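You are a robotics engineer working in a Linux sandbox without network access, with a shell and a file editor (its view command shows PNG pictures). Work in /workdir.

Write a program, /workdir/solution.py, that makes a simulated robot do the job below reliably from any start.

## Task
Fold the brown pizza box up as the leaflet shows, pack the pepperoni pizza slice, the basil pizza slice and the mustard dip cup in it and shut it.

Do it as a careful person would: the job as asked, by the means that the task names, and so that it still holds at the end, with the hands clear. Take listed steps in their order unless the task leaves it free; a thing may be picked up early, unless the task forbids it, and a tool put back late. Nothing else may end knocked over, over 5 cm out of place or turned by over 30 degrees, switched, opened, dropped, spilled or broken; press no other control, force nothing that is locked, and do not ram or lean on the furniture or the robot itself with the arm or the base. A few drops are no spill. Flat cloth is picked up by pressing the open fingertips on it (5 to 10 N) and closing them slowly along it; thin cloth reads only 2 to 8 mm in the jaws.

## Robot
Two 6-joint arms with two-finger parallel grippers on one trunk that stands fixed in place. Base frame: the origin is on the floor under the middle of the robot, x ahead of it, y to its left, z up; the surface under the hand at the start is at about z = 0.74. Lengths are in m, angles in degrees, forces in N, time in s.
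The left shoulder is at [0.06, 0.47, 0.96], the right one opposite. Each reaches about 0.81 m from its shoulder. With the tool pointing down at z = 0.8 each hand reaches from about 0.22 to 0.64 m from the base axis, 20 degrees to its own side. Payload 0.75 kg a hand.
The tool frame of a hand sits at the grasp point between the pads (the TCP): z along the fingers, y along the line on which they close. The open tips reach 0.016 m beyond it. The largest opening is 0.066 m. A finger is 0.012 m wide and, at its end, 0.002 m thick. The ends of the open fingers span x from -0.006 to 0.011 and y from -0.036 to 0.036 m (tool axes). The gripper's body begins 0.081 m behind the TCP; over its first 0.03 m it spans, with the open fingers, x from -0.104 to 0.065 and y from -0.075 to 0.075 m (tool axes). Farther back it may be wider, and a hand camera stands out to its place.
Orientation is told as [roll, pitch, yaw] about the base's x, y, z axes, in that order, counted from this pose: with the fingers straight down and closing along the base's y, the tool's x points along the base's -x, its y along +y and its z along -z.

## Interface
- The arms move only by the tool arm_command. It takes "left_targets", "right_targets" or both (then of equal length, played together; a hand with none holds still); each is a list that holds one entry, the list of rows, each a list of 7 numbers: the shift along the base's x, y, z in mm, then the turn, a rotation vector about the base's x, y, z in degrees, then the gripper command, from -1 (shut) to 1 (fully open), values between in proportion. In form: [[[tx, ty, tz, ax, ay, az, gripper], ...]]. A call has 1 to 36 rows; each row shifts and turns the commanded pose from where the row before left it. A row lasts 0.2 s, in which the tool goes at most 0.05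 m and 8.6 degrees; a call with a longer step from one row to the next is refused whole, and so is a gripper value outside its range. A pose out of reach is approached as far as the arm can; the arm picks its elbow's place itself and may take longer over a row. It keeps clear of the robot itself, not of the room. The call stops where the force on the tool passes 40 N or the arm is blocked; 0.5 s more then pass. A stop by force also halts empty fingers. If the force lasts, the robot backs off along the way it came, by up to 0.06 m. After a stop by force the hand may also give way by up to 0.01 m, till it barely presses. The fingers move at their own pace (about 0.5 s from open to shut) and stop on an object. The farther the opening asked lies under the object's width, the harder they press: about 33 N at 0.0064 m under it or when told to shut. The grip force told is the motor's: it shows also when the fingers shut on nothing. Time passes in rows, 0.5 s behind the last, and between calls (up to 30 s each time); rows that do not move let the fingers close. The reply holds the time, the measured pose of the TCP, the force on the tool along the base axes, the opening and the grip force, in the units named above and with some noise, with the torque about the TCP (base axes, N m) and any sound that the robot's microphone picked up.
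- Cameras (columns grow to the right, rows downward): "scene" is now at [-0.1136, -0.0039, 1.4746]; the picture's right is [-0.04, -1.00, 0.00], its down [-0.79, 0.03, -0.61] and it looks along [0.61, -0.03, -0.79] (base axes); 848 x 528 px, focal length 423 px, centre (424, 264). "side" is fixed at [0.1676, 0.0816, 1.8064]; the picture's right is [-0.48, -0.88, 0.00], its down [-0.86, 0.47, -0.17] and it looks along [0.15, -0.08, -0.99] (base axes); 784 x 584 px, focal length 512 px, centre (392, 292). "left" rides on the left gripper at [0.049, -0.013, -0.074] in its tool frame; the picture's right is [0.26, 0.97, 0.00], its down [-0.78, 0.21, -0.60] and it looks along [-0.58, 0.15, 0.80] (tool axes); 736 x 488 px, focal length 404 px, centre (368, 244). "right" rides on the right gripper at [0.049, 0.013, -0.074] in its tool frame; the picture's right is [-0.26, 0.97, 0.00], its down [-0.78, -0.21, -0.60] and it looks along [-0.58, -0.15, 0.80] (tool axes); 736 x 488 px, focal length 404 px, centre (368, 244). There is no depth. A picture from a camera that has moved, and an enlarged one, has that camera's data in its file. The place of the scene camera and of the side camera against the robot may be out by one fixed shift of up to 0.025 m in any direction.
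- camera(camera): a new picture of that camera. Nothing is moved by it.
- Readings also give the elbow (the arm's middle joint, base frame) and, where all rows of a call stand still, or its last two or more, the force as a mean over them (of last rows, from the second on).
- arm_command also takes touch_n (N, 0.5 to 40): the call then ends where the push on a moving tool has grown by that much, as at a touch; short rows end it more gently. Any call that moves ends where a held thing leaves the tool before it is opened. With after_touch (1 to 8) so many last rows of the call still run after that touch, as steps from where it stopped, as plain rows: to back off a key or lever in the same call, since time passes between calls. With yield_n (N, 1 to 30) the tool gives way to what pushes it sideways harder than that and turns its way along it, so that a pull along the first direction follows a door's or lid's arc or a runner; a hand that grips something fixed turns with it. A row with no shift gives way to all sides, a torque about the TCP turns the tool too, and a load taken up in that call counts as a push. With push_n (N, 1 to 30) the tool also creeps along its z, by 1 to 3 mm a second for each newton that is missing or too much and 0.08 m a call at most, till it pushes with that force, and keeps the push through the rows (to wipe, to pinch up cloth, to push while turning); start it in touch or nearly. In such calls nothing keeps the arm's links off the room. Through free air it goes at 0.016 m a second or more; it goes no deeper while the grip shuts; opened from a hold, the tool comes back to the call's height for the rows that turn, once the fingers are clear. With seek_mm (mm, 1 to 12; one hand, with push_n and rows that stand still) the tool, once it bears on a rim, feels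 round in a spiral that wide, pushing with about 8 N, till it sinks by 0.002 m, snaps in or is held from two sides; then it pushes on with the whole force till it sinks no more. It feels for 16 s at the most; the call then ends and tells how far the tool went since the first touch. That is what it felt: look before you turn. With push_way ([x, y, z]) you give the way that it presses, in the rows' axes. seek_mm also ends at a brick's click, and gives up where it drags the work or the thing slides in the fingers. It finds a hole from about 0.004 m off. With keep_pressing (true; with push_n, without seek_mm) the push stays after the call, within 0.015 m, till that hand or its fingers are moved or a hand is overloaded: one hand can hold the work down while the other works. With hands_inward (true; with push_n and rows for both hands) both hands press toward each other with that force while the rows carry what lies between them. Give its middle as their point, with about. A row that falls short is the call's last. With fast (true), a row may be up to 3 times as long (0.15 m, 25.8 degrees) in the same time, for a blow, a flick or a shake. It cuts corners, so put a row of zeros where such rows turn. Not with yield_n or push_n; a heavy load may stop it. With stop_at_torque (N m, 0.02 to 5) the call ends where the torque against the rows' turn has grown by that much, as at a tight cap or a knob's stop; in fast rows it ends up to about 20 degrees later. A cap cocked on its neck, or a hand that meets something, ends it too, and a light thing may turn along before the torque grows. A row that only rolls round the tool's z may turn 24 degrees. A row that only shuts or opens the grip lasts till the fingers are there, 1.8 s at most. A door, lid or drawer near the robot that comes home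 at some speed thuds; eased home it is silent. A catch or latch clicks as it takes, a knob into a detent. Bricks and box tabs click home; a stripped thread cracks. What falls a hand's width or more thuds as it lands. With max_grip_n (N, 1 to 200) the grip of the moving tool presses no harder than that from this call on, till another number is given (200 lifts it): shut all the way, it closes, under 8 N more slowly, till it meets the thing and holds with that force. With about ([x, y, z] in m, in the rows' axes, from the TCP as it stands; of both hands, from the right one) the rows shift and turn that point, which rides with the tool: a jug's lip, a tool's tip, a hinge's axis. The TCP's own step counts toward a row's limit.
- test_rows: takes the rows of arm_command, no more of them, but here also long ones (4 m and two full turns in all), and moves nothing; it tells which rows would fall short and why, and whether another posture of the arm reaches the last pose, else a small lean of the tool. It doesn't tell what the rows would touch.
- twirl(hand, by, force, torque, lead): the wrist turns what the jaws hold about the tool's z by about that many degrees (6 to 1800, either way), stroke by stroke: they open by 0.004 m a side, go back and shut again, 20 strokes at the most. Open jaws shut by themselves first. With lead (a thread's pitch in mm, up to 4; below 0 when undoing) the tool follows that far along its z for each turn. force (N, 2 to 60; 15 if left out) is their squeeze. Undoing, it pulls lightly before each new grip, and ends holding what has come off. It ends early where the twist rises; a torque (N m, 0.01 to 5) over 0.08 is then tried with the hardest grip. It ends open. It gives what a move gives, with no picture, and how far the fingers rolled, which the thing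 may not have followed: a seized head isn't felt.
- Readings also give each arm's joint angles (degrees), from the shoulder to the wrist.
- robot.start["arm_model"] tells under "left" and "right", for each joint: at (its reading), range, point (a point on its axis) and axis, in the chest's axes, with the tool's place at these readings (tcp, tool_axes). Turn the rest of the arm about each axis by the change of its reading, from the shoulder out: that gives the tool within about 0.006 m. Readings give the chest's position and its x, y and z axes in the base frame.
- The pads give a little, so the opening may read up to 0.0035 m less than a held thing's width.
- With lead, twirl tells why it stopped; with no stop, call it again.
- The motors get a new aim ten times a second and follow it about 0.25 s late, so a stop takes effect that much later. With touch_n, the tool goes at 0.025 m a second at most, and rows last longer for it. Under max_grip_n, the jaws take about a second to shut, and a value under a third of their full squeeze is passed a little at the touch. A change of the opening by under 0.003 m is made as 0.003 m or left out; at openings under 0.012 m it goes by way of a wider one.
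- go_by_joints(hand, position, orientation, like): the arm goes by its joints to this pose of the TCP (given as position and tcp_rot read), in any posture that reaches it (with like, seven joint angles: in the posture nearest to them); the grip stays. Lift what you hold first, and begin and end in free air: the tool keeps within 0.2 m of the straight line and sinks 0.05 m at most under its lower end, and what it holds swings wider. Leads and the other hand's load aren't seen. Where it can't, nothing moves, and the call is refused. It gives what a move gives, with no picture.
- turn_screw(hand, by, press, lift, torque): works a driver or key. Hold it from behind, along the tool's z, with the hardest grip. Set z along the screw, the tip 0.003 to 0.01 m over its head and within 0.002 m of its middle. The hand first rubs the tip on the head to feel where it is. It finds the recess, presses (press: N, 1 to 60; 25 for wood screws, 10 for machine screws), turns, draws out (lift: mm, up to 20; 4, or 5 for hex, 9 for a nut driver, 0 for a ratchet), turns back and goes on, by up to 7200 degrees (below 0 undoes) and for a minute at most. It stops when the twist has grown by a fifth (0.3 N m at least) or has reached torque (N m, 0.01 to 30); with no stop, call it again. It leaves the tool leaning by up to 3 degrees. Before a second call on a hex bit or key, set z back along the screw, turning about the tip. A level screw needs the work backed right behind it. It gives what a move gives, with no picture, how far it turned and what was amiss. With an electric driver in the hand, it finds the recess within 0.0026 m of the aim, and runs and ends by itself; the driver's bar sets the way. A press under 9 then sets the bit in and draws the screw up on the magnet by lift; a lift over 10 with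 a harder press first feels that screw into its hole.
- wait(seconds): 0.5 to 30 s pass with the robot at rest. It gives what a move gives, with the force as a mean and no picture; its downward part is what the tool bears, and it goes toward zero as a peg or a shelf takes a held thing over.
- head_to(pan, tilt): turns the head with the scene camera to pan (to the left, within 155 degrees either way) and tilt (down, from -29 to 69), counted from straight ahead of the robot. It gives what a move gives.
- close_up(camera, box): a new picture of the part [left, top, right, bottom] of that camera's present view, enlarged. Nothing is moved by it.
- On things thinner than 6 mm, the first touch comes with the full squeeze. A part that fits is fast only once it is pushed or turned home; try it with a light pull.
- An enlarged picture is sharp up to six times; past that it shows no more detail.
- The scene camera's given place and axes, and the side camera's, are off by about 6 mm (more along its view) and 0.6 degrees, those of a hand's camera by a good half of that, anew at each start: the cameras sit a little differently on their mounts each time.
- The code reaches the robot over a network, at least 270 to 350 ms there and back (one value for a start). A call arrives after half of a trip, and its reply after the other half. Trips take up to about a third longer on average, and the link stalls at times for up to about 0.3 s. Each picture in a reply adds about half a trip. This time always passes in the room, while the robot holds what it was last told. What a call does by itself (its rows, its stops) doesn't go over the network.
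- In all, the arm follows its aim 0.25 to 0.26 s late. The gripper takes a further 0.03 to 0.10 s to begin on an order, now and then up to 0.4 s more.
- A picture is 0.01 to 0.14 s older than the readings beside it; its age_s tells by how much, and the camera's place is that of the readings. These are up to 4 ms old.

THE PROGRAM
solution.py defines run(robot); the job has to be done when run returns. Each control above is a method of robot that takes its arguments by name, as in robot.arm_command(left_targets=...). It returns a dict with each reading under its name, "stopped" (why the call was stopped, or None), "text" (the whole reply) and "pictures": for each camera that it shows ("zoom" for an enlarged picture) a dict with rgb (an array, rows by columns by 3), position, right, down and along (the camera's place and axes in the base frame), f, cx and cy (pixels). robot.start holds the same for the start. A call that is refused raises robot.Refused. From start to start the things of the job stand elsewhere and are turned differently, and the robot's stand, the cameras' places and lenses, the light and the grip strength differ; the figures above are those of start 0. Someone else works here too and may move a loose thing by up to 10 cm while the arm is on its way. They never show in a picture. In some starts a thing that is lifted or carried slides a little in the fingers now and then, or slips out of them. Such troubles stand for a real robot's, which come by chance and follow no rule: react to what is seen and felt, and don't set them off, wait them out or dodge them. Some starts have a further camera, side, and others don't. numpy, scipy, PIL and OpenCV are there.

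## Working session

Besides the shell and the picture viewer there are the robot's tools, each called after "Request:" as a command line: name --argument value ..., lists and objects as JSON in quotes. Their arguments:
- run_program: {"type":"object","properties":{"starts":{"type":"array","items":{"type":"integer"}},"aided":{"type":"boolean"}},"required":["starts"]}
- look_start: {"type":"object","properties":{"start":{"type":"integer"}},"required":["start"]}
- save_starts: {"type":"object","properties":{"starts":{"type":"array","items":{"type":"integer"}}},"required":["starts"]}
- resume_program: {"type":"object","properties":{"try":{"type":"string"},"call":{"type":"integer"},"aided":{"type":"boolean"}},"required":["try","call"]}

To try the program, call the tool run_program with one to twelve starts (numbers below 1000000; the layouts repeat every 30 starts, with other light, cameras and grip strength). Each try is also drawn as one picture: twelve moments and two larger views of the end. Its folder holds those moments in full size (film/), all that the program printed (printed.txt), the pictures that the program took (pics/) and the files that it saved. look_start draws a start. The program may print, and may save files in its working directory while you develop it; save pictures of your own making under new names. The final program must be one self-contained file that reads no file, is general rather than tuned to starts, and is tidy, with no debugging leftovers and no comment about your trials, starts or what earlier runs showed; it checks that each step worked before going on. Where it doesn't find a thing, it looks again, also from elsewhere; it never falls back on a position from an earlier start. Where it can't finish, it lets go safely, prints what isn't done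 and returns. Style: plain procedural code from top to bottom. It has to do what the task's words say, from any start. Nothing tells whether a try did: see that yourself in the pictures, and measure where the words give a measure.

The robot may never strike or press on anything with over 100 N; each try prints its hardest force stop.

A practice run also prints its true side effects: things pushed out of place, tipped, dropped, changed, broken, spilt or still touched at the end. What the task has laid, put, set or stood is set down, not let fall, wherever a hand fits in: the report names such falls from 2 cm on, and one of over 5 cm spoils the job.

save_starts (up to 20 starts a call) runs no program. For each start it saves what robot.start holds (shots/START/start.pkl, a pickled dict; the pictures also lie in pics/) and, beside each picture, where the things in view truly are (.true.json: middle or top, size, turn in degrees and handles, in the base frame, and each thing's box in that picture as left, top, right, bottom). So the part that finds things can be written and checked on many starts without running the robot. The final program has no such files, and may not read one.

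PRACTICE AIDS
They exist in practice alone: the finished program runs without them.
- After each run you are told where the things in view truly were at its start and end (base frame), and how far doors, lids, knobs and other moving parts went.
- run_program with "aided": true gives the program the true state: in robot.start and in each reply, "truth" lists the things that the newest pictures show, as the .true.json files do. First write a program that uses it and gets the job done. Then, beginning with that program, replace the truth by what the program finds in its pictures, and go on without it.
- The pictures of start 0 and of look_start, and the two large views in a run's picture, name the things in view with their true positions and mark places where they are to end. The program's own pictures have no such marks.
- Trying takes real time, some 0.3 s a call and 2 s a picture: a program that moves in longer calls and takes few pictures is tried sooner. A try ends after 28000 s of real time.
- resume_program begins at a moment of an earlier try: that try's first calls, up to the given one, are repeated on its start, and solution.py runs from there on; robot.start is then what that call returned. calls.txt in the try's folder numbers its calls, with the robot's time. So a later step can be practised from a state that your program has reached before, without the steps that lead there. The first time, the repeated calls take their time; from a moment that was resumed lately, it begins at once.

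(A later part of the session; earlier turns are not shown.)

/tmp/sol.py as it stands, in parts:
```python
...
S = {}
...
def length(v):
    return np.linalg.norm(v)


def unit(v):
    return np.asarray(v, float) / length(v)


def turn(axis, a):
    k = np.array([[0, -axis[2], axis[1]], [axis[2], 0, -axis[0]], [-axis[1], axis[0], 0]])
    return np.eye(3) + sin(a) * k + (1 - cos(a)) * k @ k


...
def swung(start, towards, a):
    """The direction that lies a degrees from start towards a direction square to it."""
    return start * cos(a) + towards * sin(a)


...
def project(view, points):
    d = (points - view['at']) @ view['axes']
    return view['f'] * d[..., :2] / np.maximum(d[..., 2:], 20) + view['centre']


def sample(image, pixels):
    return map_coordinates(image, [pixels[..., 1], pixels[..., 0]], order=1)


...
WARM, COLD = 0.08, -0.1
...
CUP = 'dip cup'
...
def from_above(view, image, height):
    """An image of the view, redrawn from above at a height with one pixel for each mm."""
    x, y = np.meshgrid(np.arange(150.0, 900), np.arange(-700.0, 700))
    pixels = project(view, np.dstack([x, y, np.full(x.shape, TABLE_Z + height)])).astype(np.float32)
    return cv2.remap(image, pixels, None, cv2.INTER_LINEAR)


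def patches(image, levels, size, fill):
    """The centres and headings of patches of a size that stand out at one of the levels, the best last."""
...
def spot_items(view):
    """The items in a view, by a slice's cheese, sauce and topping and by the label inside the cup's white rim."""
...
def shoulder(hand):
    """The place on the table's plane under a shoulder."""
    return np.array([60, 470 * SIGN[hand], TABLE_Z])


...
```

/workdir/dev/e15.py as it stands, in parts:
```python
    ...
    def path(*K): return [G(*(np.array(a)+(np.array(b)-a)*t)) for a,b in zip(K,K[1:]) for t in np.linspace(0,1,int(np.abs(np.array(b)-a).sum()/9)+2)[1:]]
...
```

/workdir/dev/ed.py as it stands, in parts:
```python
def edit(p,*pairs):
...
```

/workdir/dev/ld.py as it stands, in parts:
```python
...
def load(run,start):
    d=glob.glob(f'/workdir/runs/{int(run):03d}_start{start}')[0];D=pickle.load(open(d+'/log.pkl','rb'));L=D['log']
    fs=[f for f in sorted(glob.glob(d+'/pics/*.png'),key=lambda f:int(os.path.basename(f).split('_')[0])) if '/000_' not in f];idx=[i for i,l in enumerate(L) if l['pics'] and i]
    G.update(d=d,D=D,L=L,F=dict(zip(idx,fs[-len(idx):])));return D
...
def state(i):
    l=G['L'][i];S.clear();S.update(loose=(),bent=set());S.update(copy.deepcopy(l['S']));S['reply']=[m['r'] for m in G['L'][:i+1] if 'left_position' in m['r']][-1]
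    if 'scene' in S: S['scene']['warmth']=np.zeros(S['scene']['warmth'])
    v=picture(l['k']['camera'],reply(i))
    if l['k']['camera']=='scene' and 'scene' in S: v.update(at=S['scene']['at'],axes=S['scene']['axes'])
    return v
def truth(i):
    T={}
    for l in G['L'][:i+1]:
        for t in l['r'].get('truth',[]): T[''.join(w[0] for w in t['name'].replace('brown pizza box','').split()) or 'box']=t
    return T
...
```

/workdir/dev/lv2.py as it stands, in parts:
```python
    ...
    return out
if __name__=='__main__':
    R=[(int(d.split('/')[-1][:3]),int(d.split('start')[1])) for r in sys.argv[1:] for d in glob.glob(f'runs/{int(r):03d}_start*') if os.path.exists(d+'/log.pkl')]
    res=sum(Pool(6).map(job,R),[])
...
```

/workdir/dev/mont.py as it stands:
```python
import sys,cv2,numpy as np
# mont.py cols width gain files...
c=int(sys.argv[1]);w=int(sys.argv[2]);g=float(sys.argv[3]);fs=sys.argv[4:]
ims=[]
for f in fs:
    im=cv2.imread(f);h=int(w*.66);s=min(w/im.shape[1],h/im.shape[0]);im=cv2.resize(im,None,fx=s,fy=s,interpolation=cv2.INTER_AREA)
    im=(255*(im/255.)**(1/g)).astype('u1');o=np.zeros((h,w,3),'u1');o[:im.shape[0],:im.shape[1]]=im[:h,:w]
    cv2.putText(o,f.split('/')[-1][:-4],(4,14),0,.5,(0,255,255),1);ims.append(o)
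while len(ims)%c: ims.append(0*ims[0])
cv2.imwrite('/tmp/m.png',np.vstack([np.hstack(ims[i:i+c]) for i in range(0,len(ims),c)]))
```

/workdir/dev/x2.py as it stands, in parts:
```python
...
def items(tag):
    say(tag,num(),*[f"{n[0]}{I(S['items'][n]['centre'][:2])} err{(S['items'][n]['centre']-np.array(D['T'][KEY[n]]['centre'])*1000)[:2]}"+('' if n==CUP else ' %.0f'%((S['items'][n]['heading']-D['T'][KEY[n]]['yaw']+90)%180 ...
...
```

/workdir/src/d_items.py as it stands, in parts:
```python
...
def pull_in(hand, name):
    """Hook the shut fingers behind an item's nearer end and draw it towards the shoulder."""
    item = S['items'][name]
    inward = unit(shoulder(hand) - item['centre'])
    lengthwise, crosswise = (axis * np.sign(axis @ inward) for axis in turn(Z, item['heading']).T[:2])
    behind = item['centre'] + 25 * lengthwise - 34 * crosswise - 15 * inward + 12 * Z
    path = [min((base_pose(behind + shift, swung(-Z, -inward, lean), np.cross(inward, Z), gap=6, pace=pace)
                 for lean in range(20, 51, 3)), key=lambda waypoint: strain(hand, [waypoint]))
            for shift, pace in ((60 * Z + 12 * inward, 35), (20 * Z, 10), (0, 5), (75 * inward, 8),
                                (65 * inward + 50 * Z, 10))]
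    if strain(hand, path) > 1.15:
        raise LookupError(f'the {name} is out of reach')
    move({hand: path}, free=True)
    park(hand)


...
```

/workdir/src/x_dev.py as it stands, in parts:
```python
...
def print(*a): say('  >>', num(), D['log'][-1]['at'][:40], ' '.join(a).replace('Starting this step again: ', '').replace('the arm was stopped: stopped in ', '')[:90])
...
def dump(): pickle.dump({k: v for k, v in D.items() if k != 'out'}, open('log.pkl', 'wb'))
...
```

```bash
cd /workdir && cat > /tmp/f.py <<'E'
TRIES=5
LAST=1
_cg=choose_grip
def choose_grip(hand,name,*a):
    if name!=CUP and length(S['items'][name]['centre']-shoulder(hand))>600: raise RuntimeError('forced')
    r=_cg(hand,name,*a); say('  grip',name,I(S['items'][name]['centre']),r); return r
_pi=pull_in
def pull_in(hand,name):
    n=len(D['log']); say('  pull',num(),I(S['items'][name]['centre']),'%.0f'%S['items'][name]['heading']); _pi(hand,name)
E
./mk /tmp/f.py; cat o
```

```text
#!/bin/bash
n=${1:-$(ls -d /workdir/runs/*/ | tail -1 | xargs basename | cut -c1-3)}
for d in /workdir/runs/${n}_${2:+start$2}*/; do echo "== $(basename $d)"; cat $d/out.txt; done
```

Request:
run_program --starts '[28,29,18]' --aided true

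```text
start 28: the program ran to its end; ended at 238 s after 103 calls; force stops 0; side effects: none; picture: runs/103_start28/film.png
truly, at the start (base frame, m): brown pizza box middle [0.474, 0.013, 0.741], turned 171.0 degrees; pepperoni pizza slice middle [0.376, 0.313, 0.75], turned 31.0 degrees; brown pizza box inside top [0.473, 0.012, 0.743], turned 171.0 degrees; basil pizza slice middle [0.735, 0.323, 0.75], turned -19.0 degrees; mustard dip cup middle [0.453, -0.506, 0.754], turned -104.0 degrees; brown pizza box right front ear middle [0.376, 0.155, 0.741], turned to -0.0 degrees (shut 90.0, open 0.0); brown pizza box inner wall middle [0.501, 0.189, 0.741], turned to 0.0 degrees (shut 90.0, open 0.0); brown pizza box wall top middle [0.497, 0.162, 0.741], turned to -0.0 degrees (shut 90.0, open 0.0); brown pizza box front wall middle [0.493, 0.135, 0.741], turned to -0.0 degrees (shut 90.0, open 0.0); brown pizza box right back ear middle [0.338, -0.089, 0.741], turned to 0.0 degrees (shut 90.0, open 0.0); brown pizza box right lid wing middle [0.329, -0.211, 0.741], turned to 0.0 degrees (shut 90.0, open 0.0); brown pizza box back wall middle [0.455, -0.108, 0.741], turned to -0.0 degrees (shut 90.0, open 0.0); brown pizza box lid middle [0.436, -0.225, 0.741], turned to 0.0 degrees (shut 90.0, open 0.0); brown pizza box right side middle [0.357, 0.032, 0.741], turned to 0.0 degrees (shut 90.0, open 0.0); brown pizza box left front ear middle [0.61, 0.119, 0.741], turned to -0.0 degrees (shut 90.0, open 0.0); brown pizza box lid flap middle [0.419, -0.337, 0.741], turned to 0.0 degrees (shut 90.0, open 0.0)
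truly, at the end (base frame, m): brown pizza box middle [0.427, 0.098, 0.742], turned 179.0 degrees; pepperoni pizza slice middle [0.379, 0.42, 0.75], turned 30.0 degrees; brown pizza box inside top [0.427, 0.097, 0.743], turned 179.0 degrees; basil pizza slice middle [0.676, 0.296, 0.75], turned -15.0 degrees; mustard dip cup middle [0.453, -0.506, 0.754], turned -104.0 degrees; brown pizza box inner wall middle [0.431, 0.276, 0.742], turned to 0.0 degrees (shut 90.0, open 0.0); brown pizza box lid flap middle [0.419, -0.256, 0.742], turned to 0.0 degrees (shut 90.0, open 0.0); brown pizza box wall top middle [0.43, 0.249, 0.742], turned to 0.0 degrees (shut 90.0, open 0.0); brown pizza box right front ear middle [0.311, 0.226, 0.742], turned to 0.0 degrees (shut 90.0, open 0.0); brown pizza box front wall middle [0.429, 0.222, 0.742], turned to 0.0 degrees (shut 90.0, open 0.0); brown pizza box left front ear middle [0.547, 0.221, 0.742], turned to 0.0 degrees (shut 90.0, open 0.0)
truly, parts that move: brown pizza box right front ear turns from 90 (shut) to 0 (open) degrees: -0 at the start, -0 to -0 on the way, 0 at the end; brown pizza box inner wall turns from 90 (shut) to 0 (open) degrees: 0 at the start, 0 to 0 on the way, 0 at the end; brown pizza box wall top turns from 90 (shut) to 0 (open) degrees: -0 at the start, -0 to -0 on the way, 0 at the end; brown pizza box front wall turns from 90 (shut) to 0 (open) degrees: -0 at the start, -0 to -0 on the way, 0 at the end; brown pizza box right back ear turns from 90 (shut) to 0 (open) degrees: 0 at the start, 0 to 0 on the way, 0 at the end; brown pizza box right lid wing turns from 90 (shut) to 0 (open) degrees: 0 at the start, 0 to 0 on the way, 0 at the end; brown pizza box back wall turns from 90 (shut) to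 0 (open) degrees: -0 at the start, -0 to -0 on the way, -0 at the end; brown pizza box lid turns from 90 (shut) to 0 (open) degrees: 0 at the start, 0 to 0 on the way, 0 at the end

start 29: the program ran to its end; ended at 228 s after 110 calls; force stops 0; side effects: none; picture: runs/103_start29/film.png
truly, at the start (base frame, m): brown pizza box middle [0.442, 0.172, 0.741], turned 179.0 degrees; pepperoni pizza slice middle [0.501, 0.519, 0.75], turned 43.0 degrees; brown pizza box inside top [0.442, 0.171, 0.743], turned 179.0 degrees; basil pizza slice middle [0.651, 0.15, 0.75], turned 94.0 degrees; mustard dip cup middle [0.479, -0.315, 0.754], turned 16.0 degrees; brown pizza box right lid wing middle [0.328, -0.07, 0.741], turned to 0.0 degrees (shut 90.0, open 0.0); brown pizza box lid middle [0.437, -0.069, 0.741], turned to 0.0 degrees (shut 90.0, open 0.0); brown pizza box right back ear middle [0.322, 0.052, 0.741], turned to 0.0 degrees (shut 90.0, open 0.0); brown pizza box inner wall middle [0.446, 0.35, 0.741], turned to 0.0 degrees (shut 90.0, open 0.0); brown pizza box wall top middle [0.446, 0.323, 0.741], turned to -0.0 degrees (shut 90.0, open 0.0); brown pizza box back wall middle [0.44, 0.049, 0.741], turned to -0.0 degrees (shut 90.0, open 0.0); brown pizza box front wall middle [0.445, 0.296, 0.741], turned to -0.0 degrees (shut 90.0, open 0.0); brown pizza box lid flap middle [0.434, -0.182, 0.741], turned to 0.0 degrees (shut 90.0, open 0.0); brown pizza box right front ear middle [0.327, 0.3, 0.741], turned to -0.0 degrees (shut 90.0, open 0.0); brown pizza box left front ear middle [0.563, 0.295, 0.741], turned to -0.0 degrees (shut 90.0, open 0.0); brown pizza box left lid wing middle [0.545, -0.075, 0.741], turned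 to 0.0 degrees (shut 90.0, open 0.0)
truly, at the end (base frame, m): brown pizza box middle [0.388, 0.095, 0.741], turned -172.0 degrees; pepperoni pizza slice middle [0.501, 0.519, 0.75], turned 43.0 degrees; brown pizza box inside top [0.388, 0.094, 0.743], turned -172.0 degrees; basil pizza slice middle [0.562, 0.375, 0.75], turned 122.0 degrees; mustard dip cup middle [0.385, 0.392, 0.754], turned 16.0 degrees; brown pizza box inner wall middle [0.363, 0.271, 0.742], turned to 0.0 degrees (shut 90.0, open 0.0); brown pizza box wall top middle [0.367, 0.245, 0.741], turned to 0.0 degrees (shut 90.0, open 0.0); brown pizza box lid flap middle [0.438, -0.256, 0.742], turned to 0.0 degrees (shut 90.0, open 0.0); brown pizza box front wall middle [0.371, 0.217, 0.741], turned to -0.0 degrees (shut 90.0, open 0.0); brown pizza box left front ear middle [0.487, 0.236, 0.742], turned to 0.0 degrees (shut 90.0, open 0.0); brown pizza box right front ear middle [0.254, 0.203, 0.742], turned to 0.0 degrees (shut 90.0, open 0.0); brown pizza box right lid wing middle [0.315, -0.162, 0.742], turned to 0.0 degrees (shut 90.0, open 0.0)
truly, parts that move: brown pizza box right lid wing turns from 90 (shut) to 0 (open) degrees: 0 at the start, 0 to 0 on the way, 0 at the end; brown pizza box lid turns from 90 (shut) to 0 (open) degrees: 0 at the start, 0 to 0 on the way, 0 at the end; brown pizza box right back ear turns from 90 (shut) to 0 (open) degrees: 0 at the start, 0 to 0 on the way, 0 at the end; brown pizza box inner wall turns from 90 (shut) to 0 (open) degrees: 0 at the start, 0 to 0 on the way, 0 at the end; brown pizza box wall top turns from 90 (shut) to 0 (open) degrees: -0 at the start, -0 to -0 on the way, 0 at the end; brown pizza box back wall turns from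 90 (shut) to 0 (open) degrees: -0 at the start, -0 to -0 on the way, -0 at the end; brown pizza box front wall turns from 90 (shut) to 0 (open) degrees: -0 at the start, -0 to -0 on the way, -0 at the end; brown pizza box lid flap turns from 90 (shut) to 0 (open) degrees: 0 at the start, 0 to 0 on the way, 0 at the end

start 18: the program ran to its end; ended at 205 s after 106 calls; force stops 0; side effects: none; picture: runs/103_start18/film.png
truly, at the start (base frame, m): brown pizza box middle [0.429, 0.035, 0.741], turned 161.0 degrees; pepperoni pizza slice middle [0.512, 0.31, 0.75], turned 3.0 degrees; brown pizza box inside top [0.429, 0.033, 0.743], turned 161.0 degrees; basil pizza slice middle [0.681, 0.401, 0.75], turned -68.0 degrees; mustard dip cup middle [0.541, -0.357, 0.754], turned 24.0 degrees; brown pizza box right back ear middle [0.278, -0.043, 0.741], turned to 0.0 degrees (shut 90.0, open 0.0); brown pizza box right lid wing middle [0.247, -0.161, 0.741], turned to 0.0 degrees (shut 90.0, open 0.0); brown pizza box back wall middle [0.389, -0.082, 0.741], turned to -0.0 degrees (shut 90.0, open 0.0); brown pizza box right front ear middle [0.358, 0.191, 0.741], turned to -0.0 degrees (shut 90.0, open 0.0); brown pizza box right side middle [0.318, 0.073, 0.741], turned to 0.0 degrees (shut 90.0, open 0.0); brown pizza box lid middle [0.351, -0.193, 0.741], turned to 0.0 degrees (shut 90.0, open 0.0); brown pizza box wall top middle [0.478, 0.177, 0.741], turned to -0.0 degrees (shut 90.0, open 0.0); brown pizza box inner wall middle [0.487, 0.203, 0.741], turned to 0.0 degrees (shut 90.0, open 0.0); brown pizza box front wall middle [0.47, 0.151, 0.741], turned to -0.0 degrees (shut 90.0, open 0.0); brown pizza box left back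 ear middle [0.501, -0.12, 0.741], turned to 0.0 degrees (shut 90.0, open 0.0); brown pizza box lid flap middle [0.314, -0.301, 0.741], turned to 0.0 degrees (shut 90.0, open 0.0)
truly, at the end (base frame, m): brown pizza box middle [0.438, 0.093, 0.741], turned 174.0 degrees; pepperoni pizza slice middle [0.505, 0.392, 0.75], turned 3.0 degrees; brown pizza box inside top [0.438, 0.091, 0.743], turned 174.0 degrees; basil pizza slice middle [0.57, 0.53, 0.75], turned -48.0 degrees; mustard dip cup middle [0.365, 0.394, 0.754], turned 26.0 degrees; brown pizza box inner wall middle [0.457, 0.269, 0.742], turned to -0.0 degrees (shut 90.0, open 0.0); brown pizza box lid flap middle [0.4, -0.26, 0.742], turned to 0.0 degrees (shut 90.0, open 0.0); brown pizza box right front ear middle [0.334, 0.23, 0.742], turned to 0.0 degrees (shut 90.0, open 0.0); brown pizza box wall top middle [0.454, 0.242, 0.742], turned to -0.0 degrees (shut 90.0, open 0.0); brown pizza box front wall middle [0.451, 0.215, 0.742], turned to 0.0 degrees (shut 90.0, open 0.0); brown pizza box left front ear middle [0.569, 0.204, 0.742], turned to 0.0 degrees (shut 90.0, open 0.0)
truly, parts that move: brown pizza box right back ear turns from 90 (shut) to 0 (open) degrees: 0 at the start, 0 to 0 on the way, 0 at the end; brown pizza box right lid wing turns from 90 (shut) to 0 (open) degrees: 0 at the start, 0 to 0 on the way, 0 at the end; brown pizza box back wall turns from 90 (shut) to 0 (open) degrees: -0 at the start, -0 to -0 on the way, -0 at the end; brown pizza box right front ear turns from 90 (shut) to 0 (open) degrees: -0 at the start, -0 to -0 on the way, 0 at the end; brown pizza box right side turns from 90 (shut) to 0 (open) degrees: 0 at the start, 0 to 0 on the way, 0 at the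 end; brown pizza box lid turns from 90 (shut) to 0 (open) degrees: 0 at the start, 0 to 0 on the way, 0 at the end; brown pizza box wall top turns from 90 (shut) to 0 (open) degrees: -0 at the start, -0 to -0 on the way, -0 at the end; brown pizza box inner wall turns from 90 (shut) to 0 (open) degrees: 0 at the start, 0 to 0 on the way, -0 at the end
```

```bash
cd /workdir && ./o
```

```text
== 103_start18
0 find the blank and ok #38 59s (430 41 -18) err(0 0) 0.0 | seen | true 
  grip pepperoni slice (507 318 740) (np.float64(4.0141754150390625), np.float64(4.0141754150390625), (0, 0, 1))
  pull #62 (674 412 740) 114
  grip basil slice (620 411 740) (np.float64(133.02506637573242), np.float64(133.02506637573242), (0, 0, -1))
  grip dip cup (550 -347 740) (np.float64(0.0), np.float64(0.0), (0, 0, 1))
  grip dip cup (376 -30 740) (np.float64(90.0), np.float64(90.0), (0, 0, 1))
1 make room for the  ok #106 203s (438 99 -5) err(-1 0) -0.2 | seen | true 
END #106 203.3
== 103_start28
0 find the blank and ok #41 58s (472 14 -9) err(0 0) 0.0 | seen | true 
  grip pepperoni slice (373 312 740) (np.float64(30.963756561279297), np.float64(30.963756561279297), (0, 0, 1))
  pull #72 (733 323 740) 161
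  pull #76 (680 301 740) 161
  pull #80 (678 300 740) 163
  pull #84 (676 299 740) 164
  pull #88 (676 299 740) 164
  pull #92 (675 297 740) 165
  pull #96 (674 297 740) 165
  pull #100 (674 298 740) 164
Traceback (most recent call last):
  File "solution.py", line 1605, in run
    f0 = dict(S['folds']); ok = try_to(step, *arguments)
                                ~~~~~~^^^^^^^^^^^^^^^^^^
  File "solution.py", line 1019, in try_to
    return step(*arguments)
  File "solution.py", line 1528, in make_room
    clear_away(name, work_area())
    ~~~~~~~~~~^^^^^^^^^^^^^^^^^^^
  File "solution.py", line 887, in clear_away
    raise LookupError(f'the {name} could not be laid aside')
LookupError: the basil slice could not be laid aside

END #103 237.9
== 103_start29
0 find the blank and ok #38 62s (441 176 -1) err(0 0) 0.0 | seen | true 
  grip dip cup (483 -309 740) (np.float64(0.0), np.float64(0.0), (0, 0, 1))
  pull #62 (649 157 740) 95
  pull #66 (598 182 740) 108
  grip basil slice (559 197 740) (np.float64(122.73522567749023), np.float64(122.73522567749023), (0, 0, -1))
  grip dip cup (541 -440 740) (np.float64(0.0), np.float64(0.0), (0, 0, 1))
  grip dip cup (381 -29 740) (np.float64(225.0), np.float64(225.0), (0, 0, -1))
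1 make room for the  ok #110 226s (433 106 -1) err(46 7) -9.1 | seen | true 
END #110 226.0
```

```bash
cd /workdir && python - <<'E'
import sys;sys.path.insert(0,'dev');from ed import edit
edit('d_items.py',('''            for shift, pace in ((60 * Z + 12 * inward, 35), (20 * Z, 10), (0, 5), (75 * inward, 8),
                                (65 * inward + 50 * Z, 10))]
''','''            for shift, pace in ((60 * Z + 12 * inward, 35), (20 * Z, 10), (0, 5), (75 * pull, 8),
                                (65 * pull + 50 * Z, 10))]
'''),('''- 15 * inward + 12 * Z
''','''- 15 * inward + 12 * Z
    pull = unit(inward + 0.7 * crosswise)
'''))
E
cat > /tmp/f.py <<'E'
TRIES=5
_cg=choose_grip
def choose_grip(hand,name,*a):
    r=_cg(hand,name,*a); say('  grip',name[:5],I(S['items'][name]['centre']),I(r[:2]),r[2]); return r
_pi=pull_in
def pull_in(hand,name):
    n=len(D['log']); say('  pull',num(),I(S['items'][name]['centre']),'%.0f'%S['items'][name]['heading']); _pi(hand,name)
E
./mk /tmp/f.py
```

```text
(no output)
```

Request:
run_program --starts '[28,58,88]' --aided true

```text
start 28: the program ran to its end; ended at 1115 s after 447 calls; force stops 0; side effects: none; picture: runs/104_start28/film.png
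truly, at the start (base frame, m): brown pizza box middle [0.474, 0.013, 0.741], turned 171.0 degrees; pepperoni pizza slice middle [0.376, 0.313, 0.75], turned 31.0 degrees; brown pizza box inside top [0.473, 0.012, 0.743], turned 171.0 degrees; basil pizza slice middle [0.735, 0.323, 0.75], turned -19.0 degrees; mustard dip cup middle [0.453, -0.506, 0.754], turned -104.0 degrees; brown pizza box right front ear middle [0.376, 0.155, 0.741], turned to -0.0 degrees (shut 90.0, open 0.0); brown pizza box inner wall middle [0.501, 0.189, 0.741], turned to 0.0 degrees (shut 90.0, open 0.0); brown pizza box wall top middle [0.497, 0.162, 0.741], turned to -0.0 degrees (shut 90.0, open 0.0); brown pizza box front wall middle [0.493, 0.135, 0.741], turned to -0.0 degrees (shut 90.0, open 0.0); brown pizza box right back ear middle [0.338, -0.089, 0.741], turned to 0.0 degrees (shut 90.0, open 0.0); brown pizza box right lid wing middle [0.329, -0.211, 0.741], turned to 0.0 degrees (shut 90.0, open 0.0); brown pizza box back wall middle [0.455, -0.108, 0.741], turned to -0.0 degrees (shut 90.0, open 0.0); brown pizza box lid middle [0.436, -0.225, 0.741], turned to 0.0 degrees (shut 90.0, open 0.0); brown pizza box right side middle [0.357, 0.032, 0.741], turned to 0.0 degrees (shut 90.0, open 0.0); brown pizza box left front ear middle [0.61, 0.119, 0.741], turned to -0.0 degrees (shut 90.0, open 0.0); brown pizza box lid flap middle [0.419, -0.337, 0.741], turned to 0.0 degrees (shut 90.0, open 0.0)
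truly, at the end (base frame, m): brown pizza box middle [0.37, 0.018, 0.741], turned 179.0 degrees; pepperoni pizza slice middle [0.404, 0.044, 0.753], turned -90.0 degrees; brown pizza box inside top [0.37, 0.016, 0.743], turned 179.0 degrees; basil pizza slice middle [0.336, 0.046, 0.753], turned -91.0 degrees; mustard dip cup middle [0.37, -0.037, 0.757], turned -105.0 degrees; brown pizza box wall top middle [0.372, 0.114, 0.79], turned to 89.9 degrees (shut 90.0, open 0.0)
truly, parts that move: brown pizza box right front ear turns from 90 (shut) to 0 (open) degrees: -0 at the start, -54.8 to 162.5 on the way, 89.6 at the end; brown pizza box inner wall turns from 90 (shut) to 0 (open) degrees: 0 at the start, -1.5 to 100.7 on the way, 89.3 at the end; brown pizza box wall top turns from 90 (shut) to 0 (open) degrees: -0 at the start, -0 to 97.7 on the way, 89.9 at the end; brown pizza box front wall turns from 90 (shut) to 0 (open) degrees: -0 at the start, -0 to 90.2 on the way, 89.4 at the end; brown pizza box right back ear turns from 90 (shut) to 0 (open) degrees: 0 at the start, -54.7 to 162.3 on the way, 89.6 at the end; brown pizza box right lid wing turns from 90 (shut) to 0 (open) degrees: 0 at the start, -0.9 to 144.4 on the way, 87.8 at the end; brown pizza box back wall turns from 90 (shut) to 0 (open) degrees: -0 at the start, -0 to 90.5 on the way, 89.8 at the end; brown pizza box lid turns from 90 (shut) to 0 (open) degrees: 0 at the start, -0.5 to 92.8 on the way, 92.8 at the end

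start 58: the program ran to its end; ended at 253 s after 135 calls; force stops 0; side effects: none; picture: runs/104_start58/film.png
truly, at the start (base frame, m): brown pizza box middle [0.474, 0.013, 0.741], turned 171.0 degrees; pepperoni pizza slice middle [0.376, 0.313, 0.75], turned 31.0 degrees; brown pizza box inside top [0.473, 0.012, 0.743], turned 171.0 degrees; basil pizza slice middle [0.735, 0.323, 0.75], turned -19.0 degrees; mustard dip cup middle [0.453, -0.506, 0.754], turned -104.0 degrees; brown pizza box back wall middle [0.455, -0.108, 0.741], turned to -0.0 degrees (shut 90.0, open 0.0); brown pizza box right back ear middle [0.338, -0.089, 0.741], turned to 0.0 degrees (shut 90.0, open 0.0); brown pizza box right front ear middle [0.376, 0.155, 0.741], turned to -0.0 degrees (shut 90.0, open 0.0); brown pizza box lid middle [0.436, -0.225, 0.741], turned to 0.0 degrees (shut 90.0, open 0.0); brown pizza box right lid wing middle [0.329, -0.211, 0.741], turned to 0.0 degrees (shut 90.0, open 0.0); brown pizza box wall top middle [0.497, 0.162, 0.741], turned to -0.0 degrees (shut 90.0, open 0.0); brown pizza box inner wall middle [0.501, 0.189, 0.741], turned to 0.0 degrees (shut 90.0, open 0.0); brown pizza box front wall middle [0.493, 0.135, 0.741], turned to -0.0 degrees (shut 90.0, open 0.0); brown pizza box right side middle [0.357, 0.032, 0.741], turned to 0.0 degrees (shut 90.0, open 0.0); brown pizza box left back ear middle [0.571, -0.126, 0.741], turned to 0.0 degrees (shut 90.0, open 0.0); brown pizza box left lid wing middle [0.543, -0.245, 0.741], turned to 0.0 degrees (shut 90.0, open 0.0)
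truly, at the end (base frame, m): brown pizza box middle [0.432, 0.098, 0.742], turned 179.0 degrees; pepperoni pizza slice middle [0.384, 0.42, 0.75], turned 31.0 degrees; brown pizza box inside top [0.432, 0.097, 0.743], turned 179.0 degrees; basil pizza slice middle [0.561, 0.38, 0.75], turned -20.0 degrees; mustard dip cup middle [0.5, 0.523, 0.754], turned -105.0 degrees; brown pizza box inner wall middle [0.436, 0.276, 0.742], turned to -0.0 degrees (shut 90.0, open 0.0); brown pizza box lid flap middle [0.424, -0.256, 0.742], turned to 0.0 degrees (shut 90.0, open 0.0); brown pizza box wall top middle [0.436, 0.249, 0.742], turned to 0.0 degrees (shut 90.0, open 0.0); brown pizza box right front ear middle [0.317, 0.226, 0.742], turned to 0.0 degrees (shut 90.0, open 0.0); brown pizza box front wall middle [0.435, 0.221, 0.742], turned to 0.0 degrees (shut 90.0, open 0.0); brown pizza box left front ear middle [0.553, 0.22, 0.742], turned to 0.0 degrees (shut 90.0, open 0.0); brown pizza box right lid wing middle [0.319, -0.144, 0.742], turned to 0.1 degrees (shut 90.0, open 0.0)
truly, parts that move: brown pizza box back wall turns from 90 (shut) to 0 (open) degrees: -0 at the start, -0 to -0 on the way, -0 at the end; brown pizza box right back ear turns from 90 (shut) to 0 (open) degrees: 0 at the start, 0 to 0 on the way, 0 at the end; brown pizza box right front ear turns from 90 (shut) to 0 (open) degrees: -0 at the start, -0 to -0 on the way, 0 at the end; brown pizza box lid turns from 90 (shut) to 0 (open) degrees: 0 at the start, 0 to 0 on the way, 0 at the end; brown pizza box right lid wing turns from 90 (shut) to 0 (open) degrees: 0 at the start, 0 to 0.1 on the way, 0.1 at the end; brown pizza box wall top turns from 90 (shut) to 0 (open) degrees: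 -0 at the start, -0 to -0 on the way, 0 at the end; brown pizza box inner wall turns from 90 (shut) to 0 (open) degrees: 0 at the start, 0 to 0 on the way, -0 at the end; brown pizza box front wall turns from 90 (shut) to 0 (open) degrees: -0 at the start, -0 to -0 on the way, 0 at the end

start 88: the program ran to its end; ended at 1183 s after 468 calls; force stops 0; side effects: none; picture: runs/104_start88/film.png
truly, at the start (base frame, m): brown pizza box middle [0.474, 0.013, 0.741], turned 171.0 degrees; pepperoni pizza slice middle [0.376, 0.313, 0.75], turned 31.0 degrees; brown pizza box inside top [0.473, 0.012, 0.743], turned 171.0 degrees; basil pizza slice middle [0.735, 0.323, 0.75], turned -19.0 degrees; mustard dip cup middle [0.453, -0.506, 0.754], turned -104.0 degrees; brown pizza box right back ear middle [0.338, -0.089, 0.741], turned to 0.0 degrees (shut 90.0, open 0.0); brown pizza box back wall middle [0.455, -0.108, 0.741], turned to -0.0 degrees (shut 90.0, open 0.0); brown pizza box right lid wing middle [0.329, -0.211, 0.741], turned to 0.0 degrees (shut 90.0, open 0.0); brown pizza box lid middle [0.436, -0.225, 0.741], turned to 0.0 degrees (shut 90.0, open 0.0); brown pizza box right side middle [0.357, 0.032, 0.741], turned to 0.0 degrees (shut 90.0, open 0.0); brown pizza box left lid wing middle [0.543, -0.245, 0.741], turned to 0.0 degrees (shut 90.0, open 0.0); brown pizza box left back ear middle [0.571, -0.126, 0.741], turned to 0.0 degrees (shut 90.0, open 0.0); brown pizza box lid flap middle [0.419, -0.337, 0.741], turned to 0.0 degrees (shut 90.0, open 0.0); brown pizza box right front ear middle [0.376, 0.155, 0.741], turned to -0.0 degrees (shut 90.0, open 0.0); brown pizza box left side middle [0.59, -0.005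, 0.741], turned to 0.0 degrees (shut 90.0, open 0.0); brown pizza box inner wall middle [0.501, 0.189, 0.741], turned to 0.0 degrees (shut 90.0, open 0.0)
truly, at the end (base frame, m): brown pizza box middle [0.374, 0.017, 0.741], turned 179.0 degrees; pepperoni pizza slice middle [0.407, 0.044, 0.753], turned -91.0 degrees; brown pizza box inside top [0.374, 0.016, 0.743], turned 179.0 degrees; basil pizza slice middle [0.338, 0.048, 0.753], turned -91.0 degrees; mustard dip cup middle [0.373, -0.036, 0.757], turned -105.0 degrees; brown pizza box wall top middle [0.375, 0.113, 0.79], turned to 89.4 degrees (shut 90.0, open 0.0)
truly, parts that move: brown pizza box right back ear turns from 90 (shut) to 0 (open) degrees: 0 at the start, -54.6 to 162 on the way, 89.8 at the end; brown pizza box back wall turns from 90 (shut) to 0 (open) degrees: -0 at the start, -0 to 90.5 on the way, 90.3 at the end; brown pizza box right lid wing turns from 90 (shut) to 0 (open) degrees: 0 at the start, -0.1 to 145.4 on the way, 87.9 at the end; brown pizza box lid turns from 90 (shut) to 0 (open) degrees: 0 at the start, 0 to 92.1 on the way, 92.1 at the end; brown pizza box right side turns from 90 (shut) to 0 (open) degrees: 0 at the start, 0 to 153.4 on the way, 90.2 at the end; brown pizza box left lid wing turns from 90 (shut) to 0 (open) degrees: 0 at the start, 0 to 147.4 on the way, 87.8 at the end; brown pizza box left back ear turns from 90 (shut) to 0 (open) degrees: 0 at the start, -69.3 to 160.8 on the way, 89.8 at the end; brown pizza box lid flap turns from 90 (shut) to 0 (open) degrees: 0 at the start, -26.2 to 127.3 on the way, 88.2 at the end
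```

```bash
cd /workdir && ./o | cut -c1-170
```

```text
== 104_start28
0 find the blank and ok #41 58s (472 14 -9) err(0 0) 0.0 | seen | true 
  grip peppe (373 313 740) (31 31) (0, 0, 1)
  grip basil (733 323 740) (161 161) (45, -15, -1)
  grip dip c (453 -504 740) (0 0) (0, 0, 1)
  grip dip c (383 -38 740) (90 90) (15, 0, -1)
1 make room for the  ok #105 206s (439 96 -2) err(-0 -1) -0.2 | seen | true 
2 near side wall ok #151 316s (434 42 -1) err(0 -0) -0.2 | seen ns=89 nfe=-31 nbe=-31 | true rfe=-29 rbe=-29 rs=92
3 far side wall ok #198 434s (345 102 1) err(0 -1) -0.2 | seen fs=89 ffe=-42 fbe=-41 | true lfe=-41 lbe=-41 ls=95
4 far front ear ok #210 471s (344 102 1) err(-1 -1) -0.2 | seen ffe=85 | true lfe=85 ls=90
5 near front ear ok #229 531s (371 72 1) err(-1 -1) 0.5 | seen nfe=86 | true rfe=86 rs=89
6 far back ear ok #248 588s (377 17 -1) err(0 -1) -0.3 | seen fbe=85 | true lbe=86
7 near back ear ok #260 626s (377 16 -1) err(1 -1) -0.2 | seen nbe=86 | true rbe=86 rs=85
   TXT #290 lock_front:1281 heard: click, click
8 fold and lock the  ok #297 715s (372 17 0) err(0 -0) -0.2 | seen fw=90 wt=90 iw=90 | true rfe=90 iw=89 wt=90 fw=89 rs=90 lfe=90
9 raise the back wal ok #333 819s (372 18 0) err(0 -0) 0.0 | seen bw=41 l=19 | true bw=42 l=19
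10 far wing of the li ok #347 863s (371 16 -0) err(-1 -0) -0.3 | seen bw=45 l=12 fw=88 | true l=17 lf=-10 llw=87
11 near wing of the l ok #361 910s (369 15 -0) err(-0 -1) 0.5 | seen bw=43 l=10 nw=94 | true rlw=86 l=13
12 flap of the lid ok #375 955s (369 16 -0) err(-1 -0) 0.3 | seen bw=33 l=16 f=95 | true bw=33 l=17 lf=72
  grip peppe (379 421 740) (30 -90) (0, 0, 1)
  grip basil (559 378 740) (157 90) (0, 0, -1)
  grip dip c (496 518 740) (90 90) (15, 0, -1)
13 pack the slices an ok #431 1054s (369 16 -0) err(-1 -0) 0.3 | seen | true 
14 shut the box ok #447 1114s (368 18 -1) err(-0 -1) 0.1 | seen bw=90 l=90 f=90 | true rbe=90 rlw=88 bw=90 l=93 lf=87 lbe=90
END #447 1114.2
== 104_start58
0 find the blank and ok #38 61s (472 14 -9) err(0 0) 0.0 | seen | true 
  grip peppe (373 312 740) (31 31) (0, 0, 1)
  grip basil (733 323 740) (161 161) (45, -15, -1)
  grip dip c (453 -505 740) (0 0) (0, 0, 1)
  grip dip c (375 -37 740) (90 90) (15, 0, -1)
Traceback (most recent call last):
  File "solution.py", line 1606, in run
    f0 = dict(S['folds']); ok = try_to(step, *arguments)
                                ~~~~~~^^^^^^^^^^^^^^^^^^
  File "solution.py", line 1020, in try_to
    return step(*arguments)
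  File "solution.py", line 1531, in make_room
    fetch(name, work_area())
    ~~~~~^^^^^^^^^^^^^^^^^^^
  File "solution.py", line 894, in fetch
    y = find_item(name)['centre'][1] * S['mirror']
        ~~~~~~~~~^^^^^^
  File "solution.py", line 724, in find_item
    raise LookupError(f'the {name} was not found')
LookupError: the dip cup was not found

END #135 240.4
== 104_start88
0 find the blank and ok #38 60s (473 14 -9) err(0 0) 0.0 | seen | true 
  grip peppe (374 313 740) (31 31) (0, 0, 1)
  grip basil (734 324 740) (161 161) (45, -15, -1)
  grip dip c (453 -504 740) (0 0) (0, 0, 1)
  grip dip c (377 -33 740) (90 90) (15, 0, -1)
1 make room for the  ok #112 229s (426 100 -1) err(0 -1) 0.1 | seen | true 
2 near side wall ok #158 340s (431 42 -1) err(0 -1) -0.4 | seen ns=89 nfe=-31 nbe=-31 | true rbe=-29 rs=92 rfe=-29
3 far side wall ok #205 460s (342 104 2) err(-0 -1) -0.4 | seen fs=89 ffe=-40 fbe=-39 | true lbe=-39 ls=94 lfe=-39
4 far front ear ok #217 499s (342 104 2) err(-0 -1) 0.5 | seen ffe=89 | true ls=92 lfe=87
5 near front ear ok #236 558s (371 70 0) err(-1 -0) -0.1 | seen nfe=86 | true rs=86 rfe=87
6 far back ear ok #255 616s (376 18 -1) err(0 -1) 0.2 | seen fbe=84 | true lbe=85 ls=87
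7 near back ear ok #267 655s (376 19 -0) err(1 -1) 0.3 | seen nbe=86 | true rbe=86 rs=84
   TXT #299 lock_front:1281 heard: click, click
8 fold and lock the  ok #306 748s (373 19 -0) err(-0 -1) 0.4 | seen fw=90 wt=90 iw=90 | true rs=90 rfe=90 ls=90 iw=90 wt=89 fw=89 lfe=90
9 raise the back wal ok #330 826s (374 19 -0) err(-0 -0) -0.4 | seen bw=41 l=19 | true bw=42 l=18
10 far wing of the li FAIL #344 871s (373 17 -0) err(0 -1) -0.7 | seen bw=45 l=9 fw=18 | true l=15 llw=88 lf=-12
10 far wing of the li ok #358 916s (373 17 -1) err(-0 -0) 0.2 | seen bw=36 l=11 fw=87 | true bw=33
11 near wing of the l ok #372 962s (373 16 -0) err(0 -1) 0.6 | seen bw=38 nw=92 | true bw=37 rlw=87
12 flap of the lid ok #387 1009s (373 16 -1) err(-0 -0) 0.2 | seen bw=31 l=17 f=92 | true bw=31 l=17 lf=73
  grip peppe (378 419 740) (31 -91) (0, 0, 1)
  >> #395 hand_view:571<pick_up:780<pack:1444<try_ the pepperoni slice has moved.
  grip peppe (397 503 740) (31 -91) (0, 0, 1)
  grip basil (557 381 740) (160 89) (0, 0, -1)
  grip dip c (499 523 740) (90 89) (15, 0, -1)
13 pack the slices an ok #452 1121s (373 16 -1) err(-0 -0) 0.2 | seen | true 
14 shut the box ok #468 1181s (373 18 -1) err(-1 -0) 0.2 | seen bw=90 l=88 f=90 | true rbe=90 bw=90 l=92 lbe=90 lf=88
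END #468 1181.4
```

```bash
cd /workdir && cat > /tmp/v.py <<'E'
import sys;sys.path.insert(0,'dev');from ld import *
load(104,58);L=G['L']
for i in sorted(G['F']):
    if i>100: print(i,L[i]['at'][:50],G['F'][i].split('/')[-1],L[i]['k'].get('box'), {k:v['centre'][:2].round() for k,v in spot_items(state(i)).items()})
E
python /tmp/v.py
```

```text
102 hand_view:571<pick_up:780<shift_item:844<try_to:10 127_left.png None {'dip cup': array([374., -44.])}
111 scene_view:526<look_round:696<find_item:720<fetch: 138_zoom.png [158, 182, 305, 278] {'pepperoni slice': array([382., 418.]), 'basil slice': array([558., 379.])}
112 scene_view:526<look_round:696<survey:704<find_item 139_zoom.png [297, 160, 548, 337] {}
113 scene_view:526<look_round:696<survey:704<find_item 140_zoom.png [462, 161, 732, 338] {}
114 scene_view:526<look_round:696<survey:704<find_item 142_zoom.png [115, 160, 385, 335] {'pepperoni slice': array([382., 418.]), 'basil slice': array([557., 379.])}
115 scene_view:526<look_round:696<survey:704<find_item 143_zoom.png [315, 114, 531, 252] {}
116 scene_view:526<look_round:696<survey:704<find_item 144_zoom.png [457, 114, 687, 252] {}
117 scene_view:526<look_round:696<survey:704<find_item 145_zoom.png [161, 113, 391, 251] {'basil slice': array([558., 379.])}
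118 scene_view:526<look_round:696<find_item:720<fetch: 146_zoom.png [158, 182, 305, 278] {'pepperoni slice': array([382., 418.]), 'basil slice': array([558., 379.])}
120 scene_view:526<look_round:696<survey:704<find_item 148_zoom.png [297, 160, 548, 337] {'basil slice': array([557., 379.])}
121 scene_view:526<look_round:696<survey:704<find_item 149_zoom.png [462, 161, 732, 338] {}
122 scene_view:526<look_round:696<survey:704<find_item 150_zoom.png [115, 160, 385, 335] {'pepperoni slice': array([382., 418.]), 'basil slice': array([558., 379.])}
123 scene_view:526<look_round:696<survey:704<find_item 151_zoom.png [315, 114, 531, 252] {}
124 scene_view:526<look_round:696<survey:704<find_item 152_zoom.png [457, 114, 687, 252] {}
125 scene_view:526<look_round:696<survey:704<find_item 153_zoom.png [161, 113, 391, 251] {'basil slice': array([558., 379.])}
126 scene_view:526<look_round:696<find_item:720<fetch: 154_zoom.png [158, 182, 305, 278] {'pepperoni slice': array([382., 419.]), 'basil slice': array([558., 379.])}
127 scene_view:526<look_round:696<survey:704<find_item 155_zoom.png [297, 160, 548, 337] {'basil slice': array([557., 379.])}
128 scene_view:526<look_round:696<survey:704<find_item 156_zoom.png [462, 161, 732, 338] {}
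129 scene_view:526<look_round:696<survey:704<find_item 157_zoom.png [115, 160, 385, 335] {'pepperoni slice': array([382., 418.]), 'basil slice': array([558., 379.])}
130 scene_view:526<look_round:696<survey:704<find_item 159_zoom.png [315, 114, 531, 252] {}
131 scene_view:526<look_round:696<survey:704<find_item 160_zoom.png [457, 114, 687, 252] {}
132 scene_view:526<look_round:696<survey:704<find_item 161_zoom.png [161, 113, 391, 251] {'basil slice': array([558., 379.])}
133 scene_view:526<look_round:696<find_item:720<fetch: 162_zoom.png [158, 182, 305, 278] {'pepperoni slice': array([382., 418.]), 'basil slice': array([558., 379.])}
134 hand_view:571<find_item:716<fetch:894<make_room:15 163_left.png None {}
135 hand_view:571<find_item:716<fetch:894<make_room:15 164_right.png None {}
```

```bash
cd /workdir && P=runs/104_start58/pics; python dev/mont.py 2 700 1 $P/138_zoom.png $P/162_zoom.png $P/163_left.png $P/160_zoom.png
```

```text
(no output)
```

View /tmp/m.png

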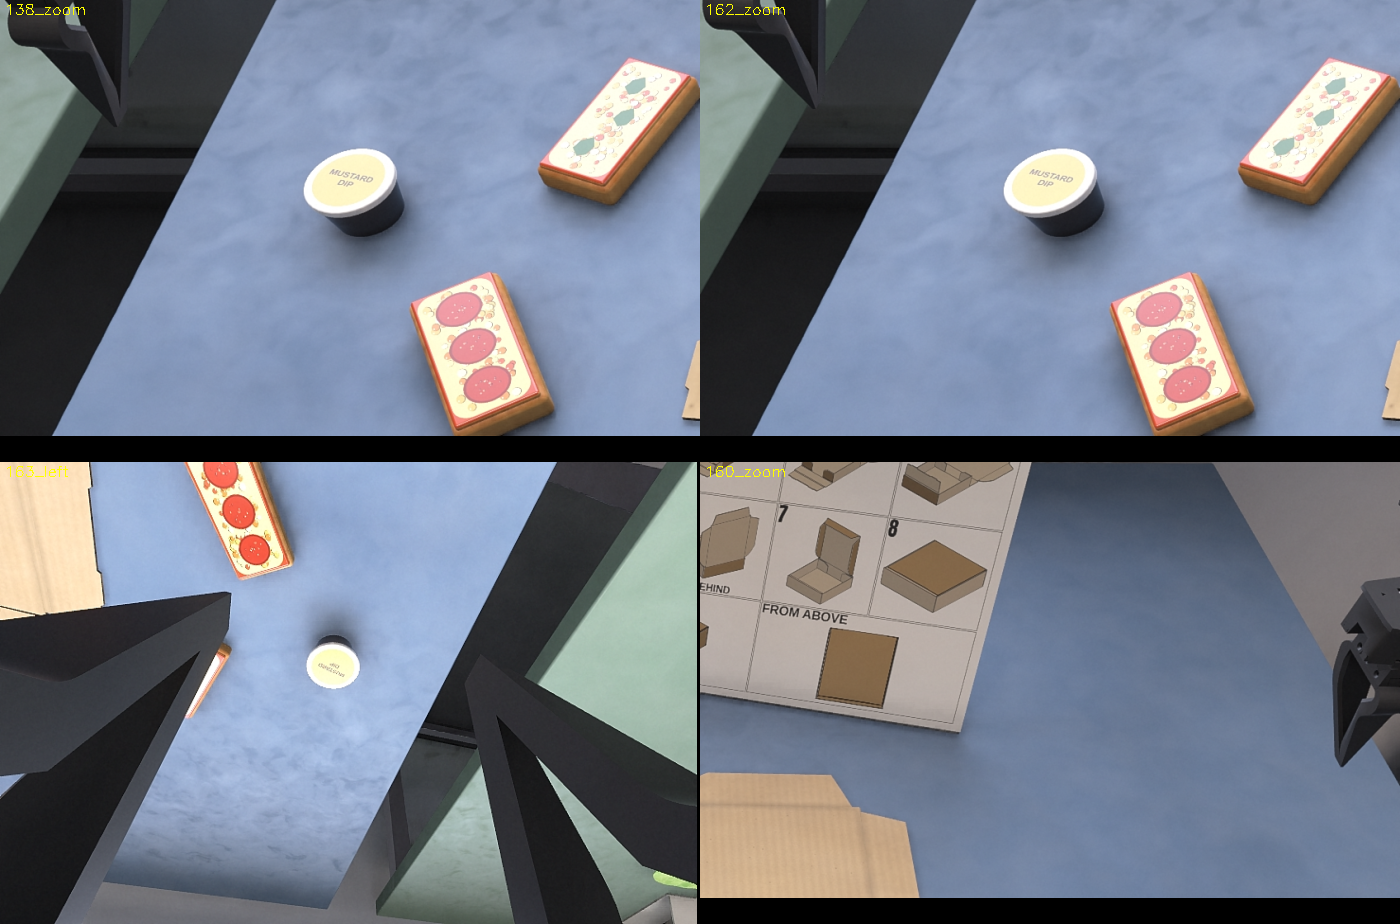

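```bash
cd /workdir && cat > dev/im.py <<'E'
# item-detector margins over logged pictures: candidates with their features and whether a true item is there
import sys;sys.path.insert(0,'dev');from ld import *
from multiprocessing import Pool
NAMES={'pps':0,'bps':1,'mdc':2}
def feats(view):
    out=[]
    red, green, blue = cv2.split(view['rgb'])
    cheese = from_above(view, green * ((view['warmth'] > WARM) | (green > 235)), 20)
    redness = (red - green) / (red + green + 10)
    grid = np.array([[(x, y, 20) for x in range(-42, 43)] for y in range(-25, 26)])
    for centre, heading in patches(cheese, np.geomspace(50, 245, 20), (44, 97), 0.96):
        pixels = project(view, centre + grid @ turn(Z, heading).T)
        colour, brightness = sample(redness, pixels), sample(green, pixels)
        colour -= np.median(colour[brightness >= np.percentile(brightness, 80)])
        sauce = np.median(colour[[0, 1, 2, -3, -2, -1]], 1).max()
        c=colour[12:-12]
        out.append(('s',centre,(sauce,(c>0.12).mean(),(c<-0.04).mean(),np.percentile(c,70),np.percentile(c,6))))
    ring = np.array([swung(X, Y, a) for a in range(0, 360, 30)])
    for centre, _ in patches(from_above(view, view['warmth'], 29), np.arange(0.1, 0.7, 0.02), (40, 40), 0.79):
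        label, rim = (sample(blue, project(view, centre + 29 * Z + radius * ring)) for radius in (14, 23))
        wl, wr = (sample(view['warmth'], project(view, centre + 29 * Z + radius * ring)) for radius in (14, 23))
        out.append(('c',centre,(np.percentile(rim, 20)/np.median(label),np.median(wl),np.median(wr),np.median(rim),np.median(label))))
    return out
def one(d):
    run,start=os.path.basename(d).split('_start');R=[]
    try: load(run,start)
    except Exception: return R
    L=G['L']
    for i in sorted(G['F']):
        if not any(w in L[i]['at'] for w in ('look_round','pick_up')): continue
        T={k:np.array(t['centre'])*1000 for k,t in truth(i).items() if k in NAMES}
        if not T: continue
        try: v=state(i)
        except Exception: continue
        seen={}
        for t in L[i]['r'].get('truth',[]):
            k=''.join(w[0] for w in t['name'].split())
            if k in NAMES and 'box' in t: seen[k]=(np.array(t['centre'])*1000,t['box'])
        R.append(dict(run=run,start=start,i=i,f=G['F'][i],cam=L[i]['k']['camera'],T=T,seen=seen,shape=v['warmth'].shape,c=feats(v),found={k:x['centre'] for k,x in spot_items(v).items()}))
    return R
if __name__=='__main__':
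    ds=[d for d in sorted(glob.glob('/workdir/runs/*_start*')) if int(os.path.basename(d)[:3])>=int(sys.argv[1]) and os.path.exists(d+'/log.pkl')]
    with Pool(os.cpu_count()) as p: R=sum(p.map(one,ds,1),[])
    pickle.dump(R,open('/tmp/im.pkl','wb'));print(len(ds),len(R))
E
nproc; ls -d runs/*_start* | wc -l; time OMP_NUM_THREADS=1 python dev/im.py 75
```

```text
2
175
30 599
real	2m8.336s
user	3m8.048s
sys	0m23.916s
```

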